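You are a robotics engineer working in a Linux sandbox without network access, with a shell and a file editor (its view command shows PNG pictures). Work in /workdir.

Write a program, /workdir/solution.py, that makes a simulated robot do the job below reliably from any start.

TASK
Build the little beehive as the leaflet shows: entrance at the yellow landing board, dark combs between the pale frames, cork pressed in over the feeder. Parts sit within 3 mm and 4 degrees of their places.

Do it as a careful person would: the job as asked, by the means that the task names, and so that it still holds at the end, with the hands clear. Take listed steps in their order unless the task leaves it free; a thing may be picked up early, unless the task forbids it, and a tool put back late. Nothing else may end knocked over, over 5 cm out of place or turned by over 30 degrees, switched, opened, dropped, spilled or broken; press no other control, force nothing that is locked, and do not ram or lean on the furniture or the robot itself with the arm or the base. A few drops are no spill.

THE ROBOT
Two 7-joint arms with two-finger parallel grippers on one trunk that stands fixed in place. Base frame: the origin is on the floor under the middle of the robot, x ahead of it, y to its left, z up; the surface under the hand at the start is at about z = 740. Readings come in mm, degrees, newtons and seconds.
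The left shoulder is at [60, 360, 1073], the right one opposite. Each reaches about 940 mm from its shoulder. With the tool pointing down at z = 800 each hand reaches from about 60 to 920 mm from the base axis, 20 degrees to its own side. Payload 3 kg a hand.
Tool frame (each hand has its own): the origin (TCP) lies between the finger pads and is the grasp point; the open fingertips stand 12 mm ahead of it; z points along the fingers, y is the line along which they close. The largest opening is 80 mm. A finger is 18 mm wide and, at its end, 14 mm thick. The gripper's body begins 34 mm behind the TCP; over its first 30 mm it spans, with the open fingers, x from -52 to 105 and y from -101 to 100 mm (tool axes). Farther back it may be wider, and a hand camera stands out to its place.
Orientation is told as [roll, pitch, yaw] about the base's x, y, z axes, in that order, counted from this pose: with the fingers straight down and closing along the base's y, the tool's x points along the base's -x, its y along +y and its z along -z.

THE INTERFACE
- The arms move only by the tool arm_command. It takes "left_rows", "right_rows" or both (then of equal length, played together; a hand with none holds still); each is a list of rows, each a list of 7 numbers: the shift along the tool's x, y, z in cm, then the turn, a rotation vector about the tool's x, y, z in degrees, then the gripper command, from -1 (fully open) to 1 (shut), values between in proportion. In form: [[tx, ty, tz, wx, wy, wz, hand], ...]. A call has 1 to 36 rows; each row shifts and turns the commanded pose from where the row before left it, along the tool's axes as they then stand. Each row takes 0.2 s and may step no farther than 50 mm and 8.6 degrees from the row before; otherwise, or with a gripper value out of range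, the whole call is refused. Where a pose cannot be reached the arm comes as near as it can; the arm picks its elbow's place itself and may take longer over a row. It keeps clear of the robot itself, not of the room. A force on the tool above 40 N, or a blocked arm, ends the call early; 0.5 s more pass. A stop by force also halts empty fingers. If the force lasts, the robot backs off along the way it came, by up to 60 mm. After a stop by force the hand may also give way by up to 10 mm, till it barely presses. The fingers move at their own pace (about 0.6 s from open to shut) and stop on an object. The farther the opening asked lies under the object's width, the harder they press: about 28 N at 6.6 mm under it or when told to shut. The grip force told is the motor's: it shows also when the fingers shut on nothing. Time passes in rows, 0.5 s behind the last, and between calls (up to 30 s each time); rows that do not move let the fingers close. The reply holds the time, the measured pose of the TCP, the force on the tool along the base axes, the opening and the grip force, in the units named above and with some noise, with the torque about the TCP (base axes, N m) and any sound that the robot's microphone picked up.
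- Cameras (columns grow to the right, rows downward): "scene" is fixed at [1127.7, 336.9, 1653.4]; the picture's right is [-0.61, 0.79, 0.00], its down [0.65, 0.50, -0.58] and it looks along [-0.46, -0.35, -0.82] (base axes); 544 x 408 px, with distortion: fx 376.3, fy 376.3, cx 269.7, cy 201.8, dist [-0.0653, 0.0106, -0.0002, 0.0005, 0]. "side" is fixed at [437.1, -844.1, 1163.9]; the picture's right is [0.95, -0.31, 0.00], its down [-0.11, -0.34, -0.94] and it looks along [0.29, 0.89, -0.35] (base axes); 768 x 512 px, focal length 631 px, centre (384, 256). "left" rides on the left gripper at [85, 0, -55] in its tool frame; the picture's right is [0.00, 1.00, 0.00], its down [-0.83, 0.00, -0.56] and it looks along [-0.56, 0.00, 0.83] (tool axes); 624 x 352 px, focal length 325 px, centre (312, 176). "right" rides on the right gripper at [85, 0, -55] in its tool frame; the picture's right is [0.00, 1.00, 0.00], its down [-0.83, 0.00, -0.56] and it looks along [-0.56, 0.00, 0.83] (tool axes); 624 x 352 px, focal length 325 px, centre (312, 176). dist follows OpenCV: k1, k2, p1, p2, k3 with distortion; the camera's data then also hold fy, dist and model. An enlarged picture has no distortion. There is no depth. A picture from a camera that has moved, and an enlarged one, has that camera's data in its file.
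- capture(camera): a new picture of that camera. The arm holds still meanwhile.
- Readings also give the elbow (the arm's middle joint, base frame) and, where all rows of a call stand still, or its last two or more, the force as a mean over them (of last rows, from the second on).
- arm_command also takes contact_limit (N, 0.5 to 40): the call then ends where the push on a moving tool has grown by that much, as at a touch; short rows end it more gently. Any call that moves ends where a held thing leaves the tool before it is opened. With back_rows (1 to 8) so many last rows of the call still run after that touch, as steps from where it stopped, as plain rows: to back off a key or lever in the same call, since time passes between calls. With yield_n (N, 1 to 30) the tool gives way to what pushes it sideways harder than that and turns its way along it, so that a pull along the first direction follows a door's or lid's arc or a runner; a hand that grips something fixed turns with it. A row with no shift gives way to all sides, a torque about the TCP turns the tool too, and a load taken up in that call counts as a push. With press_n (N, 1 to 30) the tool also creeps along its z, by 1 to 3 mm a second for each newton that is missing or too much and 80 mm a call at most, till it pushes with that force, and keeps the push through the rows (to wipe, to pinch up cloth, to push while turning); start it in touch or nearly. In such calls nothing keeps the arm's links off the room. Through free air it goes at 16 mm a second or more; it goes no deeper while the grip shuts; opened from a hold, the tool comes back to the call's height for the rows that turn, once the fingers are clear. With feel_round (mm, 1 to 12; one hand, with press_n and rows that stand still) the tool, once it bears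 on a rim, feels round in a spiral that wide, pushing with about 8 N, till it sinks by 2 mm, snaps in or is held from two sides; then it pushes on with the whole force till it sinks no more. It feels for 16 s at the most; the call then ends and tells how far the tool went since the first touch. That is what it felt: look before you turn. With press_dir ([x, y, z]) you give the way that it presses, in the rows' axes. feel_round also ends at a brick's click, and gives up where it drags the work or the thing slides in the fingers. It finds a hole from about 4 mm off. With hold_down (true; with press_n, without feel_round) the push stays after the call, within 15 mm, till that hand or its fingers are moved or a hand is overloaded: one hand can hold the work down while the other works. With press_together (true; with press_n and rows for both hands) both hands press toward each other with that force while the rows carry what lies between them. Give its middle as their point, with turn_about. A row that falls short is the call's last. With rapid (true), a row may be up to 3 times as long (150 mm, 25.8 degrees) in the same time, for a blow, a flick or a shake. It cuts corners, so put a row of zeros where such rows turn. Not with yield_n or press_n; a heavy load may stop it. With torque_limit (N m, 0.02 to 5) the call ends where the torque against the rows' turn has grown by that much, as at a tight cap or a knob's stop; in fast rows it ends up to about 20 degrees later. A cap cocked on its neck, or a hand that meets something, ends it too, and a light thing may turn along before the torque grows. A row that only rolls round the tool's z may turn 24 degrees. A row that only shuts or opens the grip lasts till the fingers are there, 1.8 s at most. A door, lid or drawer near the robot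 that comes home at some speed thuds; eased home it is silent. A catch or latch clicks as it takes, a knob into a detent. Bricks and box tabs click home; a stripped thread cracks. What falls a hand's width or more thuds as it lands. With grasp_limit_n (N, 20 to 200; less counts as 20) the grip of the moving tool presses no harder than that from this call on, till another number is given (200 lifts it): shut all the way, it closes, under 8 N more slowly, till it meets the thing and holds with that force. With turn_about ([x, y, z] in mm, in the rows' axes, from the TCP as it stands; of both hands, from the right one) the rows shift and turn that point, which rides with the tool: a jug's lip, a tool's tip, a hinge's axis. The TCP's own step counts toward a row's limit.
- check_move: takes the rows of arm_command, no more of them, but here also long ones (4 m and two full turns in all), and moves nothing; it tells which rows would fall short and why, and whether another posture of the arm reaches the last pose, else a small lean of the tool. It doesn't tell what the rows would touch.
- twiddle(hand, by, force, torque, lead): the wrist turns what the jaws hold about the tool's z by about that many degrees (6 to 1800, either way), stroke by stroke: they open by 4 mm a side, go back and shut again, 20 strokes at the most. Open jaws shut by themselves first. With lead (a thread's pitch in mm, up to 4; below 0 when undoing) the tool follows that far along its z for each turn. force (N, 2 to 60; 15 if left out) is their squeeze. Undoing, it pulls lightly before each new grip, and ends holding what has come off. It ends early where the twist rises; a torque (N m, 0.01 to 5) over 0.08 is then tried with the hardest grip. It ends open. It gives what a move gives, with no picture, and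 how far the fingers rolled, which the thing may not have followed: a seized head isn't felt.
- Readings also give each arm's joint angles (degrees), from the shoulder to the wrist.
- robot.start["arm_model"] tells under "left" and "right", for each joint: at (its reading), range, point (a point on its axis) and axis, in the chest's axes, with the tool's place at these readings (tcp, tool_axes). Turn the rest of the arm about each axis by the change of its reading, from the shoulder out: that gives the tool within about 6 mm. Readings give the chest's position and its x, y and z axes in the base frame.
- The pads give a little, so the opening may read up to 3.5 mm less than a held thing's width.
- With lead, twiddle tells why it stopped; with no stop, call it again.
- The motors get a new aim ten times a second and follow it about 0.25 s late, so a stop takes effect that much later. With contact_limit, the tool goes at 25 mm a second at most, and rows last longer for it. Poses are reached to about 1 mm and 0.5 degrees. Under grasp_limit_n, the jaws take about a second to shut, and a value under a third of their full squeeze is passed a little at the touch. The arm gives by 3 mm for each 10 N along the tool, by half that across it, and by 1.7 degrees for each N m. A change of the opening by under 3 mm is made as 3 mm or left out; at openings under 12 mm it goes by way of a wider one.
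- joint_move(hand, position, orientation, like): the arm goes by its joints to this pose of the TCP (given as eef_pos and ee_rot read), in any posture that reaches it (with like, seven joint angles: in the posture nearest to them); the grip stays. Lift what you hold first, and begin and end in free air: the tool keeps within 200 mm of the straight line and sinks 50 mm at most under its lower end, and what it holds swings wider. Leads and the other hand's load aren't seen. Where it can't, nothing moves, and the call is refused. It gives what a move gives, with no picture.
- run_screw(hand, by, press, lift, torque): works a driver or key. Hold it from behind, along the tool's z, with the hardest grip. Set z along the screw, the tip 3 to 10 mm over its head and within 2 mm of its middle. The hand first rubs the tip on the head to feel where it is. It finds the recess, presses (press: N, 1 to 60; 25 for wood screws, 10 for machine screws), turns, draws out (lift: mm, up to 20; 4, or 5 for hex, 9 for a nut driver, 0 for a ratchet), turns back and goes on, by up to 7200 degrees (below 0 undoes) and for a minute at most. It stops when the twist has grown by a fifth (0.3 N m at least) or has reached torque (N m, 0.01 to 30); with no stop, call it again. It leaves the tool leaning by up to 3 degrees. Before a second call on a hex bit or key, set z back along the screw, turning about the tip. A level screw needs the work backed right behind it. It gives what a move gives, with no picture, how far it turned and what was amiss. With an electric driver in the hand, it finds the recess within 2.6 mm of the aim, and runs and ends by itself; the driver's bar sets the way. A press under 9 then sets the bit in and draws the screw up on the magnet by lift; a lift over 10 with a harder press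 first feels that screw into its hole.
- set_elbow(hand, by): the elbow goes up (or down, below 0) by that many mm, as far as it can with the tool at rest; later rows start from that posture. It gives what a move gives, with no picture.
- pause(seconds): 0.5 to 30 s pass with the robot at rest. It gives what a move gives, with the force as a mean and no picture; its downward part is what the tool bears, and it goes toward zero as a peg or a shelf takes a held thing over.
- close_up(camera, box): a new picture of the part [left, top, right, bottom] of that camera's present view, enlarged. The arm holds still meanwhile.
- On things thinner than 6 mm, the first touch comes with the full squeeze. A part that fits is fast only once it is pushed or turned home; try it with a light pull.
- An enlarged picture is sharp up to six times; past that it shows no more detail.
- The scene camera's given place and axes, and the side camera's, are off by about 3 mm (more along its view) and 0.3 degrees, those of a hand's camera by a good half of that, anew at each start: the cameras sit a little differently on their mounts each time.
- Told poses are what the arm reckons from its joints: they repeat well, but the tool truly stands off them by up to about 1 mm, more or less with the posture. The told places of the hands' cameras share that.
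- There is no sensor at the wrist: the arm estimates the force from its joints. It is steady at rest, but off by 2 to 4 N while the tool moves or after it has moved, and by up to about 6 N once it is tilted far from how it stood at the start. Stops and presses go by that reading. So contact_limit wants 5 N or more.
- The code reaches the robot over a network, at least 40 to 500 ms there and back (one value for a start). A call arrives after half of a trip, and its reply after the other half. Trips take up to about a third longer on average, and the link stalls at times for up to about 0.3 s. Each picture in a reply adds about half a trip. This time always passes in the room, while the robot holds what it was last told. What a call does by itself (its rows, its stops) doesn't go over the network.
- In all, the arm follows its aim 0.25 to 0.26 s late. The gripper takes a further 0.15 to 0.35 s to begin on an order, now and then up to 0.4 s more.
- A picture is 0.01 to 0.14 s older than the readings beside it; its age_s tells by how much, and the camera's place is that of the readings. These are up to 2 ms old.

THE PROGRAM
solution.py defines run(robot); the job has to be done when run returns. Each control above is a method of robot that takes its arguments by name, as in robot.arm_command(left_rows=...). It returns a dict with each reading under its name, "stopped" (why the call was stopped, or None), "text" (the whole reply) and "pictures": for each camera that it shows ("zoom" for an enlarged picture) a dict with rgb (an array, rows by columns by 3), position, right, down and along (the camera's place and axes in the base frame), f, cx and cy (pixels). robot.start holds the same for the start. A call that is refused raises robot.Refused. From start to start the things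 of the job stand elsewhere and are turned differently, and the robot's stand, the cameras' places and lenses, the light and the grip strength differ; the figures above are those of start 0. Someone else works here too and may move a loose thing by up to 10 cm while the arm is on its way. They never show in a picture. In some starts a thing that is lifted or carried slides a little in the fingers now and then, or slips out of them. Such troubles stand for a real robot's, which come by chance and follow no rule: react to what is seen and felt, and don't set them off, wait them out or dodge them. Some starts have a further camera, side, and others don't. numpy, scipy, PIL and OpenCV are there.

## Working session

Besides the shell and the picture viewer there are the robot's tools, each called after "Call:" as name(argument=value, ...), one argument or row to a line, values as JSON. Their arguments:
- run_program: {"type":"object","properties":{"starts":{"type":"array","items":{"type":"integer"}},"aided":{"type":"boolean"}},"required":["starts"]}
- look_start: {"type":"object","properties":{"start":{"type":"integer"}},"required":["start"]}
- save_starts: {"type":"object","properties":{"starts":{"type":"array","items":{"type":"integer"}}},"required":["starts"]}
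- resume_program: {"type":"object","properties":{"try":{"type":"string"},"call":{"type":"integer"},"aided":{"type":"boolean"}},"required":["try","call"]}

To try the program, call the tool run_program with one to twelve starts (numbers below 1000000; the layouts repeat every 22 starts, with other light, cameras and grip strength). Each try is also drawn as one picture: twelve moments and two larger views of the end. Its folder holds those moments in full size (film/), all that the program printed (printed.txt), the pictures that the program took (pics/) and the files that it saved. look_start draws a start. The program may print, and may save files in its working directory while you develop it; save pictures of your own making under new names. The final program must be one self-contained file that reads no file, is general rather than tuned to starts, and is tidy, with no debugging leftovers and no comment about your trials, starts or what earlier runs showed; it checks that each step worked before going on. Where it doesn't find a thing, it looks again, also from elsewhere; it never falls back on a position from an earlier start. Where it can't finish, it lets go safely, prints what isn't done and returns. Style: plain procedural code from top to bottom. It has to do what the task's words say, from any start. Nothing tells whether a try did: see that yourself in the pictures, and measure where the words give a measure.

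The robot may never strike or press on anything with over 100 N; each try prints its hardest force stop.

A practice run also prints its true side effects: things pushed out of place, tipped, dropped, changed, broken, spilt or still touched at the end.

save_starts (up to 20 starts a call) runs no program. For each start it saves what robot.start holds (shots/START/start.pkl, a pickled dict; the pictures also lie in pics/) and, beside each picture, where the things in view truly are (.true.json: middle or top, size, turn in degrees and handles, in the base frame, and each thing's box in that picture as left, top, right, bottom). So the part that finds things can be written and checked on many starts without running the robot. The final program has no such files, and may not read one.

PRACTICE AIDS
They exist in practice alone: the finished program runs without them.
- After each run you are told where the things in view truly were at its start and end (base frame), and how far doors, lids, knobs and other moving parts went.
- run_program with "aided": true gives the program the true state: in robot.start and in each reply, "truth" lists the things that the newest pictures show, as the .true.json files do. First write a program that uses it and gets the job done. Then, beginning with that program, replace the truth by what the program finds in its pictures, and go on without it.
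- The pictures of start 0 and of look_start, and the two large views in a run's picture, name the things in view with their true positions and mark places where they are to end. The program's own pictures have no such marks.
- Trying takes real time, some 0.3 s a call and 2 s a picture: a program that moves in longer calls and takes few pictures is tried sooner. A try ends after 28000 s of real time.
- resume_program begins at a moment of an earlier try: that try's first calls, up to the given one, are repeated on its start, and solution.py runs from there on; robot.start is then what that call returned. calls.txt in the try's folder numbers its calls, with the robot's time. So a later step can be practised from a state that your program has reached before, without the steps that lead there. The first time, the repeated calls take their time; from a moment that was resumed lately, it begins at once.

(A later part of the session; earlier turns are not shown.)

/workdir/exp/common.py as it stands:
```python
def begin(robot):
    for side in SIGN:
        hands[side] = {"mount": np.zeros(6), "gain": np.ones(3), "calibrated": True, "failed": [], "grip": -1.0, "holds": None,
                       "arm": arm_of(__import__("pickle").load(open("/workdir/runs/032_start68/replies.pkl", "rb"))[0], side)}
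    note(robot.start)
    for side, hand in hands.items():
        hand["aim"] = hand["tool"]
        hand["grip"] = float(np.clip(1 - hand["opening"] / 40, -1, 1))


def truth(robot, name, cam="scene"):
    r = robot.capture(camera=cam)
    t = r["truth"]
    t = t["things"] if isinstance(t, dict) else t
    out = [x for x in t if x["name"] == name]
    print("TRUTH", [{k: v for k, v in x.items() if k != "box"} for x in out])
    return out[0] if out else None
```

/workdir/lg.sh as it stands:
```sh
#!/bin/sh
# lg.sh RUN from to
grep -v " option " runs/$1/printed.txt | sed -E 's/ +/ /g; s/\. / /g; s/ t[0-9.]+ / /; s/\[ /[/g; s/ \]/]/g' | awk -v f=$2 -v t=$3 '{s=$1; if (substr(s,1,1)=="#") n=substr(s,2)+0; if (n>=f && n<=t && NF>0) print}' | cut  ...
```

Call:
resume_program(
  try="033_start1019",
  call=301,
  aided=true,
)

```text
start 1019: the program ran to its end; ended at 927 s after 61 calls; force stops 0; side effects: none; picture: runs/039_start1019/film.png
truly, at the start (base frame, mm): hive floor middle [878.0, 16.0, 802.0], turned -96.0 degrees; long wall middle [781.0, 331.0, 802.0], turned 126.0 degrees; long wall middle [823.0, 362.0, 802.0], turned 126.0 degrees; entrance wall middle [700.0, 272.0, 802.0], turned -54.0 degrees; vent wall middle [742.0, 303.0, 802.0], turned -54.0 degrees; foundation frame middle [608.0, -413.0, 794.0], turned -3.0 degrees; comb frame middle [615.0, -263.0, 794.0], turned -3.0 degrees; comb frame middle [618.0, -213.0, 794.0], turned -3.0 degrees; foundation frame middle [610.0, -363.0, 794.0], turned -3.0 degrees; frame feeder middle [613.0, -313.0, 794.0], turned -3.0 degrees; inner cover middle [696.0, 5.0, 757.0], turned -90.0 degrees; hive roof middle [841.0, -308.0, 780.0], turned -106.0 degrees; cork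 middle [612.0, 175.0, 752.0], turned -101.0 degrees; slotted stand middle [613.0, -313.0, 754.0], turned -3.0 degrees; slotted stand middle [763.0, 318.0, 754.0], turned -54.0 degrees
truly, at the end (base frame, mm): hive floor middle [685.0, 25.0, 802.0], turned -96.0 degrees; long wall middle [620.0, 13.0, 812.0], turned -96.0 degrees; long wall middle [745.0, -1.0, 812.0], turned 84.0 degrees; entrance wall middle [693.0, 101.0, 812.0], turned 174.0 degrees; vent wall middle [672.0, -90.0, 812.0], turned -6.0 degrees; foundation frame middle [608.0, -413.0, 794.0], turned -3.0 degrees; comb frame middle [682.0, 6.0, 812.0], turned -6.0 degrees; comb frame middle [686.0, 38.0, 812.0], turned 174.0 degrees; foundation frame middle [610.0, -363.0, 794.0], turned -3.0 degrees; frame feeder middle [675.0, -57.0, 812.0], turned -6.0 degrees; inner cover middle [760.0, 579.0, 757.0], turned -179.0 degrees; hive roof middle [841.0, -308.0, 780.0], turned -106.0 degrees; cork middle [612.0, 175.0, 752.0], turned -101.0 degrees; slotted stand middle [763.0, 318.0, 754.0], turned -54.0 degrees; slotted stand middle [613.0, -313.0, 754.0], turned -3.0 degrees
] 0.95 each [0.95 0.96 0.87 0.87] [682.4   5.5 740.   -0.    0.  -96.4]
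#362 seat comb 2 1.39
DONE
```

```bash
cd /workdir && sh lg.sh 039_start1019 308 345 150 | grep -v -E "reach every|joints|hive |measure| n[0-2] .*w (7|8)" | head -40
```

```text
#308 locate comb 2 [620.5 -208.4 780.1 -67.7 -0.1 177.1] 0.91 
#308 proper inf [0 0 3 180 0 180.] [0 0 0 0 0 0.] 16.00 0.00
#308 makeshift 180.69 [64.4 -8.3 -5 90 0 -157.5] [0 0 0 0 0 0.] 16.00 0.00 None
 #309 r n1 [507.3 -87.1 1089.9 0.1 -11.1 -34.9] err [0.1 -0.2 0.1 -0.1 -0.1 -0.1] F [-1.8 -0.2 -0.4] w 25.7 
 #310 r n0 [534.7 -175.2 1090.1 23.8 20.4 -174.1] err [-0 0 -0.1 0.1 -0.2 -0] F [-2.7 -0.9 -0.4] w 25.7 
 #312 r n6 [535 -175.2 1010.1 23.8 20.4 -174.1] err [0.2 -0 -0 0.1 -0.2 -0] F [-1.2 -0.6 1.4] w 25.7 
 #313 r n13 [534.6 -175.5 837.8 23.8 20.4 -174.1] err [-0.1 0.4 -0.3 0.1 -0.2 -0] F [-1.9 0.9 0.2] w 25.7 
 #314 r n8 [545.2 -186 813.6 23.8 20.4 -174.1] err [0.3 0.4 0.1 0.1 -0.2 -0] F [-1.8 0.2 0.8] w 25.7 
 #315 r n12 [556.6 -197.8 785.9 23.8 20.4 -174.1] err [0.2 0.6 0.4 0.1 -0.2 -0] F [-2.5 0 0.1] w 25.7 
 #316 r n1 [556.5 -197.8 786 23.8 20.4 -174.1] err [0.1 0.7 0.3 0.1 -0.2 -0] F [-2.2 -0.2 0.3] w 10.2 
 #317 r n4 [557.1 -187.7 810.4 23.8 20.3 -174.1] err [0.4 0.5 -0.1 0.1 -0.3 -0] F [-0.9 -0.8 -2.3] w 10.2 
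 #318 r n13 [557 -187.6 1020.9 23.8 20.3 -174.1] err [0.5 0.6 -0.6 0.1 -0.3 -0] F [-1.4 -0.8 -1] w 10.2 
#318 meeting 42.58 [713.6 36.7 1116.7 48.3 -15.5 5.4] [648.1 64.4 1079.3 -34.3 -29.5 -13.7] [-15 0 3 180 0 180.]
 #319 l n1 [469.3 519.9 1129.9 -0.1 -0.2 -0.1] err [0.5 -0 0.2 0.1 -0.1 0.1] F [-2.1 0.1 -0.6] w 31.7 
 #320 l n0 [627.2 245.5 1136.8 -34.3 -29.2 -13.9] err [-0 -0.3 0.3 0.1 0.3 -0] F [0.4 0.3 -1.9] w 31.7 
 #322 l n1 [627.3 245.8 1136.5 -34.4 -29.3 -13.9] err [0.1 0.2 0.3 0.2 0.2 0] F [0.4 0.3 -1.9] w 31.7 
 #323 l n2 [627.3 245.8 1136.5 -34.4 -29.3 -13.9] err [0.1 0.2 0.3 0.2 0.2 0] F [0.4 0.3 -1.9] w 31.7 
 #324 r n5 [556.9 -187.7 1090.6 23.8 20.3 -174.1] err [0.3 0.6 -0.3 0.1 -0.3 -0] F [-0.5 1.3 -2.3] w 10.2 
 #325 r n0 [713.3 -93.5 1116.8 48.4 -15.6 5.4] err [0.2 0 -0.3 -0.1 -0.1 -0.1] F [0.2 2.7 0.6] w 10.2 
 #327 r n1 [713.3 -93.5 1116.6 48.4 -15.5 5.5] err [0.3 -0.1 -0.1 -0.1 0 -0.1] F [-0.1 2.1 0.5] w 10.2 
 #328 r n2 [713.3 -93.5 1116.6 48.4 -15.5 5.5] err [0.3 -0.1 -0.1 -0.1 0 -0.1] F [0.1 2.1 0.5] w 10.2 
 #329 r n10 [713.9 36.6 1117.1 48.4 -15.6 5.5] err [-0.4 0.2 -0.3 -0.1 -0 -0.1] F [0.4 0.2 0.4] w 10.2 
 #330 l n10 [626.8 116 1136.5 -34.3 -29.3 -13.9] err [0.6 0.1 0 0.1 0.2 0] F [-0.7 0.9 -1.7] w 31.7 
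#331 offered [-1.91 0.42 0.54 -0.39 -0.52 0.4] 0.95
 #332 l n7 [638 85.5 1101.7 -34.6 -29.7 -13.3] err [0.3 -0.2 0.1 -0.1 0.1 0.3] F [-0.3 1.2 -0.1] w 31.7 
 #333 l n9 [647.2 64.5 1078.7 -34.6 -29.7 -13.3] err [-0.2 0.1 0.5 -0.1 0.1 0.3] F [-0.8 0.4 -0.1] w 31.7 
 #334 l n1 [647.2 64.6 1078.7 -34.6 -29.7 -13.3] err [-0.2 0.1 0.5 -0.1 0.1 0.3] F [-0.8 0.4 0] w 15.2 
 #335 r n1 [713.6 36.6 1117.2 48.4 -15.6 5.5] err [-0.2 0.3 -0.4 -0.1 -0 -0.1] F [1 1.5 2] w 26.4 
 #336 r n4 [710.5 14.2 1136.2 48.4 -15.5 5.5] err [-0.2 0.4 0.1 -0.1 0 -0.1] F [-0.4 3.5 0.4] w 26.4 
 #337 r n12 [708.1 -131.2 1148.9 48.4 -15.5 5.5] err [0.1 0.2 -0 -0.1 0 -0.1] F [-0.7 3.1 0.6] w 26.4 
 #338 l n11 [646.9 194.8 1078.1 -34.6 -29.6 -13.3] err [0.4 0.4 0.7 -0.1 0.2 0.2] F [-0.9 -1.2 -1.2] w 15.2 
 #339 r n1 [708.2 -131 1148.8 48.4 -15.5 5.5] err [0 0.3 0.2 -0.1 0 -0.1] F [0.5 2.7 1.2] w 26.4 
 #340 r n0 [620.3 -200.3 1090.1 0.1 0 44.9] err [0 -0.4 -0.1 -0.1 -0 0.1] F [-0.7 1.1 0.2] w 26.4 
 #341 l n1 [647.1 194.5 1089.6 -34.6 -29.6 -13.3] err [-0.1 0.1 0.6 -0.1 0.2 0.2] F [-0.3 0.8 -3.9] w 15.2 
 #342 l n0 [619.6 200.4 1089.6 -0 0.1 -45.2] err [0.6 0 0.4 -0 0.1 0.2] F [-0.3 -1 0.1] w 15.2 
 #343 r n13 [583.3 -270.4 1189.6 0 -27.1 70] err [0.2 -0.1 -0.2 0 -0.1 0] F [-0.7 1.6 -0.4] w 79.9 
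 #344 l n11 [672.7 38.8 995.7 -0 0.2 -6.7] err [-0.5 0.2 0.2 0 0.2 0.2] F [-1.5 -0.3 1.2] w 15.2 
```

```bash
cd /workdir && wc -l src/* && cat build.sh mkexp.sh
```

```text
    77 src/1_head.py
   221 src/2_shapes.py
   451 src/3_vision.py
   334 src/4_motion.py
   204 src/5_find.py
   101 src/6_take.py
   446 src/7_recover.py
   348 src/8_steps.py
   104 src/9_dev.py
  2286 total
cat src/[1-9]*.py > solution.py; python3 -c "import solution"
#!/bin/sh
cat src/[1-9]*.py exp/common.py exp/$1.py > solution.py
```

```bash
cd /workdir && cat src/1_head.py src/2_shapes.py src/9_dev.py
```

```text
"""Builds the little beehive: walls, frames, inner cover, cork and roof, in the leaflet's order.

Parts are found by matching their edges and colours in the hand cameras' pictures. The hive
floor is first drawn near enough for an upright hand to reach all of it.
Lengths are in mm and angles in degrees; poses are 4 x 4 matrices in the base frame.
"""
import cv2
import numpy as np
from numpy.linalg import inv, norm
from scipy.spatial.transform import Rotation

TABLE = 740.0
TABLE_X, TABLE_Y = (530.0, 1280.0), (-700.0, 700.0)


# ---------------------------------------------------------------- poses

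def pose(place=(0, 0, 0), roll=0.0, pitch=0.0, yaw=0.0):
    T = np.eye(4)
    T[:3, :3] = Rotation.from_euler("xyz", [roll, pitch, yaw], degrees=True).as_matrix()
    T[:3, 3] = place
    return T


def shift(x=0.0, y=0.0, z=0.0):
    return pose((x, y, z))


def shifts(steps):
    return twist(np.concatenate([steps, np.zeros_like(steps)], -1))


def turns(rotations):
    return twist(np.concatenate([np.zeros_like(rotations), rotations], -1))


def twist(step):
    """The pose(s) given by a shift and a rotation vector."""
    step = np.asarray(step, float)
    T = np.tile(np.eye(4), step.shape[:-1] + (1, 1))
    T[..., :3, :3] = Rotation.from_rotvec(step[..., 3:].reshape(-1, 3), degrees=True).as_matrix().reshape(*T.shape[:-2], 3, 3)
    T[..., :3, 3] = step[..., :3]
    return T


def untwist(T):
    return np.r_[T[:3, 3], Rotation.from_matrix(T[:3, :3]).as_rotvec(degrees=True)]


def apart(A, B):
    """The distance and the angle between two poses."""
    step = untwist(inv(A) @ B)
    return norm(step[:3]), norm(step[3:])


def apply(T, points):
    return np.asarray(points, float) @ np.swapaxes(T[..., :3, :3], -1, -2) + (
        T[..., None, :3, 3] if T.ndim > 2 else T[:3, 3])


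def heading(T):
    """How far a pose is turned about the vertical."""
    return np.degrees(np.arctan2(T[..., 1, 0] - T[..., 0, 1], T[..., 0, 0] + T[..., 1, 1]))


def angle_of(cosine):
    return np.degrees(np.arccos(np.clip(cosine, -1, 1)))


def wrap(angle, middle=0.0):
    return (angle - middle + 180) % 360 - 180 + middle


def grid(*axes):
    return np.stack(np.meshgrid(*axes, indexing="ij"), -1).reshape(-1, len(axes)).astype(float)


# ---------------------------------------------------------------- the parts' shapes

WOOD = (125, 105, 82)       # the table's red, green and blue; the parts' colours are given for the same light
BLUE, YELLOW, GREEN, ORANGE = (114, 154, 170), (210, 174, 66), (94, 118, 93), (183, 132, 77)
PALE, WHITE, TAN, CORK = (225, 195, 141), (244, 241, 230), (168, 148, 107), (191, 149, 96)
BROWN, LEMON, SHADED_BLUE, BEECH = (123, 82, 57), (238, 210, 97), (83, 114, 128), (185, 140, 85)
WAX, HONEY, GREY, STRAW = (190, 160, 68), (128, 82, 44), (70, 70, 67), (211, 178, 87)
LIGHTS = np.array([(1.08, 1.08, 1.1), (0.83, 0.81, 0.79), (0.64, 0.6, 0.57), (0.47, 0.43, 0.39)])     # from bright to shaded


def prism(outline, low, high, axis=2):
    """An outline drawn out along an axis: its edges (top, bottom, sides) and bounding planes."""
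    rings = np.zeros((2, len(outline), 3))
    rings[:, :, [k for k in range(3) if k != axis]] = outline
    rings[:, :, axis] = [[low], [high]]
    after = np.roll(rings, -1, axis=1)
    way = np.eye(3)[axis]
    normals = np.cross(after[0] - rings[0], way)
    normals /= norm(normals, axis=1, keepdims=True)
    normals *= np.sign(((rings[0] - rings[0].mean(0)) * normals).sum(1))[:, None]
    planes = np.r_[np.c_[normals, (normals * rings[0]).sum(1)], [[*way, high], [*-way, -low]]]
    return {"top": np.stack([rings[1], after[1]], 1), "bottom": np.stack([rings[0], after[0]], 1),
            "sides": np.stack([rings[0], rings[1]], 1), "planes": planes}


def box(x, y, z):
    return prism([(x[0], y[0]), (x[1], y[0]), (x[1], y[1]), (x[0], y[1])], min(z), max(z))


def both(half):
    return -half, half


def ring(radius, x=0.0, sides=20):
    angles = np.arange(sides) * 2 * np.pi / sides
    return np.c_[x + radius * np.cos(angles), radius * np.sin(angles)]


def all_edges(pieces):
    return [piece[kind] for piece in pieces for kind in ("top", "bottom", "sides")]


def spots(colour, xs, ys, zs):
    return [(point, colour) for point in grid(xs, ys, zs)]


def painted(colour, *solids):
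    return [{**solid, "colour": colour} for solid in solids]


def shape(edges, solids, coloured):
    """Points along the edges with their directions, the convex solids, and spots of known colour that show from above."""
    points, ways = [], []
    for a, b in np.concatenate(edges):
        count = max(1, round(0.8 * norm(b - a) ** 0.72))
        points += [a + (b - a) * (k + 0.5) / count for k in range(count)]
        ways += [(b - a) / norm(b - a)] * count
    corners = [solid["sides"].reshape(-1, 3) for solid in solids]
    return {"points": np.array(points), "ways": np.array(ways), "corners": corners,
            "solids": [solid["planes"] for solid in solids], "paints": np.array([solid["colour"] for solid in solids]),
            "bounds": np.array([np.concatenate(corners).min(0), np.concatenate(corners).max(0)]),
            "spots": np.array([spot for spot, _ in coloured]), "colours": np.array([colour for _, colour in coloured])}


def floor_shape():
    """Origin under the middle of the box, x away from the landing board."""
    solids = painted(ORANGE, box(both(107), both(77), (9.5, 19))) + painted(YELLOW, box((-145, -107), both(45), (10.5, 18.5)))
    edges = all_edges(solids)
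    post = np.array([(0, 0), (24, 0), (24, 5.9), (18, 5.9), (18, 16.1), (24, 16.1),
                     (24, 24), (16.1, 24), (16.1, 18), (5.9, 18), (5.9, 24), (0, 24)])
    cores = np.array([[(0, 18), (0, 18)], [(0, 24), (0, 5.9)], [(0, 5.9), (0, 24)], [(16.1, 24), (16.1, 24)]])
    for sx, sy in grid((-1, 1), (-1, 1)):
        outline = prism(((107, 77) - post) * (sx, sy), 19, 125)
        edges += [outline["top"], outline["sides"]]
        solids += painted(ORANGE, *(box(sx * (107 - x), sy * (77 - y), (0, 125)) for x, y in cores))
    return shape(edges, solids, spots(YELLOW, [-126], [0, -32, 32], [18.5])
                 + spots(ORANGE, [-98, 98], [-68, 68], [125]) + spots(ORANGE, [-70, 0, 70], [-50, 50], [19]))


def long_wall_shape():
    """Origin in the middle of the top edge, as for all walls and frames; the rail is on the +y side."""
    solids = painted(BLUE, box(both(88.5), both(4.5), (-105, 0))) + painted(TAN, box(both(81.6), (4.5, 11.5), (-31, -19)))
    for k in range(6):
        a, b = max(-81.6, (k - 3) * 32 + 8.7), min(81.6, (k - 2) * 32 - 8.7)
        solids += painted(TAN, prism([(a, -19), (b, -19), (b, -12), (b - 3, -9), (a + 3, -9), (a, -12)], 4.5, 11.5, 1))
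    return shape(all_edges(solids), solids, spots(BLUE, [0, -82, -55, -28, 28, 55, 82], [0], [0])
                 + spots(TAN, [-48, -16, 16, 48], [8.5], [-9]) + spots(SHADED_BLUE, [-64, -22, 22, 64], [-4.5], [-22]))


def entrance_wall_shape():
    outline = [(-58.5, 0), (58.5, 0), (58.5, -105), (22, -105), (22, -96), (-22, -96), (-22, -105), (-58.5, -105)]
    solids = painted(YELLOW, box(both(58.5), both(4.5), (-96, 0)), *(box((22 * s, 58.5 * s), both(4.5), (-105, -96)) for s in (-1, 1)))
    return shape(all_edges([prism(outline, -4.5, 4.5, 1)]), solids, spots(YELLOW, [0, -53, -35, -18, 18, 35, 53], [0], [0]))


def vent_wall_shape():
    wall = painted(BLUE, box(both(58.5), both(4.5), (-105, 0)))
    grille = [prism([(-x, -46 - z), (x, -46 - z), (x, z - 46), (-x, z - 46)], -4.55, 4.55, 1) for x, z in ((30, 18), (27, 15))]
    return shape(all_edges(wall) + [piece[face] for piece in grille for face in ("top", "bottom")],
                 wall + painted(GREY, grille[0]), spots(BLUE, [0, -53, -35, -18, 18, 35, 53], [0], [0]))


def frame_shape(label, filling, half_depth):
    bars = painted(PALE, box(both(60.5), both(8), (-10, 0)), box((44, 50), both(7.8), (-89, -10)),
                   box((-50, -44), both(7.8), (-89, -10)), box(both(44), both(7.8), (-89, -83)))
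    mark = painted(label, box(both(20), both(6), (-1, 0.05)))
    return shape(all_edges(bars) + [mark[0]["top"]], bars + mark + painted(filling, box(both(44), both(half_depth), (-83, -10))),
                 spots(label, [0, -14, -7, 7, 14], [0], [0]) + spots(PALE, [-54, -40, -27, 27, 40, 54], [0], [0]))


def feeder_shape():
    solids = painted(WHITE, box((20, 60.5), both(8), (-10, 0)), box((-60.5, -20), both(8), (-10, 0)),
                     box(both(49.5), both(12), (-89, -10)),
                     box(both(24), (8, 11.6), (-10, 0)), box(both(24), (-11.6, -8), (-10, 0)))
    return shape(all_edges(solids), solids, spots(WHITE, [40, 54, 27, -27, -40, -54], [0], [0]))


def cover_shape():
    """Origin under the middle, x toward the hole."""
    plate, plug, hole = box(both(107), both(77), (6, 12)), box(both(82), both(60), (0, 6)), prism(ring(9.5, 64), -0.05, 12.05)
    neck, knob, crown = prism(ring(9), 12, 21), prism(ring(13), 21, 32), prism(ring(11), 32, 34)
    return shape(all_edges([plate]) + [knob["top"], knob["bottom"], hole["top"]],
                 painted(PALE, plate, plug) + painted(BROWN, neck, knob, crown) + painted(GREY, hole),
                 spots(BROWN, [0], [0], [34]) + spots(PALE, [-98, -35, 35, 98], [-68, 68], [12]) + spots(PALE, [-64], [0, -4, 4], [12]))


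def cork_shape():
    head, shaft = prism(ring(15), 12.3, 24), prism(ring(9), 0, 12.3)
    return shape([head["top"], head["bottom"], shaft["bottom"]], painted(CORK, head, shaft), spots(CORK, [0, -8, 8], [0, -8, 8], [25]))


def roof_shape():
    """Origin under the middle, level with the skirt's lower edge, x along the ridge."""
    solids = painted(ORANGE, box(both(123.5), both(8), (63, 81)),
                     prism([(-86.2, 0), (86.2, 0), (86.2, 35.5), (0, 61), (-86.2, 35.5)], -116.4, 116.4, 0))
    solids += painted(GREEN, *(prism([(0, 64.8), (s * 95, 36.9), (s * 95, 33), (0, 61)], -124, 124, 0) for s in (-1, 1)))
    return shape(all_edges(solids), solids, spots(ORANGE, [0, -112, 112], [0], [81]) + spots(GREEN, [-112, 0, 112], [-84, 84], [40]))


def stand_shape(width, length):
    solids = painted(BEECH, box(both(width / 2), both(length / 2), (0, 27)))
    return shape(all_edges(solids), solids, [])


def table_shape():
    """In the base frame."""
    solids = (painted(STRAW, box(TABLE_X, TABLE_Y, (TABLE - 30, TABLE - 0.1)))
              + painted(WOOD, box(np.add(TABLE_X, (35, -35)), np.add(TABLE_Y, (35, -35)), (TABLE - 1, TABLE))))
    return shape(all_edges(solids), solids, [])


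SHAPES = {"floor": floor_shape(), "long wall": long_wall_shape(), "entrance wall": entrance_wall_shape(),
          "vent wall": vent_wall_shape(), "feeder": feeder_shape(), "comb": frame_shape(BROWN, HONEY, 6),
          "pale frame": frame_shape(LEMON, WAX, 2), "cover": cover_shape(), "cork": cork_shape(),
          "roof": roof_shape(), "wall stand": stand_shape(110, 200), "frame stand": stand_shape(80, 244), "table": table_shape()}
STANDS = ["wall stand", "frame stand"]

# How high over the table each part's origin is while the part waits (walls and frames in their stands).
WAITING = {"floor": 0, "cover": 0, "cork": 0, "roof": 0, "long wall": 115, "entrance wall": 115,
           "vent wall": 115, "feeder": 99, "comb": 99, "pale frame": 99}


def kind(name):
    return name.rstrip("12 ")


def shape_of(name):
    return SHAPES[kind(name)]


def hidden(points, eye, solids):
    """Which of the points lie in or behind one of the solids, seen from the eye."""
    covered = np.zeros(len(points), bool)
    for planes in solids:
        out_point = points @ planes[:, :3].T - planes[:, 3] + 0.15
        out_eye = planes[:, :3] @ eye - planes[:, 3] + 0.15
        cut = out_point / np.where(out_point == out_eye, 1e-9, out_point - out_eye)
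        enter = np.where(out_point > 0, np.where(out_eye > 0, 2, cut), 0).max(1)
        leave = np.where((out_point <= 0) & (out_eye > 0), cut, 1).min(1)
        covered |= enter < leave
    return covered


def first_hits(starts, ways, solids):
    """For rays: how far each goes till it meets one of the solids, which that is, and its normal there."""
    lengths, which, normals = np.full(len(ways), np.inf), np.zeros(len(ways), int), np.zeros((len(ways), 3))
    for k, planes in enumerate(solids):
        closing = -ways @ planes[:, :3].T
        cuts = (starts @ planes[:, :3].T - planes[:, 3]) / np.where(closing == 0, 1e-9, closing)
        entries = np.where(closing >= 0, cuts, -np.inf)
        enter, leave = entries.max(1), np.where(closing < 0, cuts, np.inf).min(1)
        hit = (0 < enter) & (enter < np.minimum(leave, lengths))
        lengths[hit], which[hit], normals[hit] = enter[hit], k, planes[entries[hit].argmax(1), :3]
    return lengths, which, normals


def skin_of(model, dice, count=240):
    """Evenly spread points of a part's surface, their normals, and the solids that they lie on."""
    aims, ways = dice.uniform(*model["bounds"], (9000, 3)), Rotation.random(9000, dice).apply((1, 0, 0))
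    lengths, which, normals = first_hits(aims - 400 * ways, ways, model["solids"])
    hit = lengths < np.inf
    points = aims[hit] + (lengths[hit, None] - 400) * ways[hit]
    traits = np.c_[points, 0.1 * np.ptp(model["bounds"], axis=0).max() * normals[hit]]
    chosen, distances = [], np.full(len(points), np.inf)
    for _ in range(count):
        chosen.append(distances.argmax())
        distances = np.minimum(distances, norm(traits - traits[chosen[-1]], axis=1))
    return points[chosen], normals[hit][chosen], which[hit][chosen]


def hand_solids(opening):
    """Fingers, gripper and wrist, in the tool's axes."""
    half = opening / 2 + 0.5
    fingers = [box(both(x), (s * half, s * (half + y)), z) for s in (-1, 1)
               for x, y, z in ((10, 14.5, (-9, 13)), (12, 28, (-36, -9)))]
    return [solid["planes"] for solid in fingers + [box(both(32), both(103), (-115, -34)), box(both(48), both(48), (-340, -115))]]


CAMERA_SOLIDS = [box((68, 106), both(18), (-88, -50))["planes"], box((30, 80), both(8), (-112, -66))["planes"]]


CALLS = [0]
HOOK = [None]
INJECT = {}     # dev only: part -> number of carried rows after which the fingers are opened, to practise recovery
SNAPS = {}


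def trace(tag, *args):
    def show(a):
        if isinstance(a, np.ndarray) and a.shape == (4, 4):
            return str(np.r_[a[:3, 3], Rotation.from_matrix(a[:3, :3]).as_euler("xyz", degrees=True)].round(1))
        if isinstance(a, list) and a and isinstance(a[0], dict):
            return ""
        if isinstance(a, (np.ndarray, list)):
            return str(np.round(a, 2))
        return f"{a:.2f}" if isinstance(a, (float, np.floating)) else str(a)
    import warnings
    warnings.simplefilter("ignore")
    np.set_printoptions(suppress=True, linewidth=200)
    if tag == "follow":
        side, reply, n = args
        h = hands[side]
        sound = [l for l in reply["text"].split("\n") if any(k in l for k in ("sound", "heard", "thud", "click", "microphone"))]
        print(f"  #{CALLS[0]} t{reply['time']} {side[0]} n{n}", show(h["tool"] @ DOWN), "err", untwist(inv(h["aim"]) @ h["tool"]).round(1),
              "F", h["force"], "w", h["opening"], (reply["stopped"] or "")[:80], *sound)
    else:
        print(f"#{CALLS[0]}", tag, *map(show, args))
    if tag == "locate":
        import copy
        SNAPS[("locate", CALLS[0])] = (args[0], args[1], args[2], snapshot())
    if HOOK[0]:
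        HOOK[0](tag, args)


def snapshot():
    import copy
    return copy.deepcopy({"places": places, "hands": hands, "built": built, "astray": astray, "waited": waited})


_recover, _attempt = recover, attempt


def recover(robot, side, name, seats):
    print(f"#{CALLS[0]} RECOVER {name}")
    SNAPS[("recover", CALLS[0])] = (side, name, seats, snapshot())
    return _recover(robot, side, name, seats)


def attempt(robot, step, side, name, seats=()):
    print(f"#{CALLS[0]} STEP {name}")
    SNAPS[("step", CALLS[0])] = (side, name, seats, snapshot())
    return _attempt(robot, step, side, name, seats)


class Counted:
    def __init__(self, robot):
        self.robot, self.log = robot, []

    def raw(self, name, kw):
        try:
            r = getattr(self.robot, name)(**kw)
        except self.robot.Refused as e:
            self.log.append((name, {"refused": str(e), "pictures": {}}))
            CALLS[0] += 1
            raise
        CALLS[0] += 1
        self.log.append((name, {**r, "pictures": {k: {q: v for q, v in p.items() if q != "rgb"} for k, p in r.get("pictures", {}).items()}}))
        return r

    def __getattr__(self, name):
        if name in ("start", "Refused"):
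            return getattr(self.robot, name)

        def call(**kw):
            for side, hand in hands.items():
                rows = kw.get(side + "_rows")
                if name == "arm_command" and rows and hand["holds"] in INJECT:
                    left = INJECT[hand["holds"]]
                    INJECT[hand["holds"]] -= len(rows)
                    if left < len(rows):
                        del INJECT[hand["holds"]]
                        rows = (rows + [[0.0] * 7] * 4)[:min(left + 4, 36)]
                        rows = [r[:6] + [1.0 if k < left else 1 - (hand["opening"] + 24) / 40] for k, r in enumerate(rows)]
                        print(f"#{CALLS[0]} INJECT {hand['holds']}")
                        self.raw(name, {side + "_rows": rows})
                        return {**self.raw(name, {side + "_rows": [[0.0] * 6 + [1.0]]}), "stopped": "injected"}
            return self.raw(name, kw)
        return call


_run = run


def run(robot):
    import pickle
    counted = Counted(robot)
    try:
        _run(counted)
    except Exception:
        import traceback
        print(traceback.format_exc())
    print(" " * 2400)
    if not getattr(robot, "__dict__", {}).get("replay"):
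        pickle.dump(({k: v for k, v in robot.start.items() if k != "pictures"}, counted.log), open("replies.pkl", "wb"))
        pickle.dump(SNAPS, open("snaps.pkl", "wb"))
```

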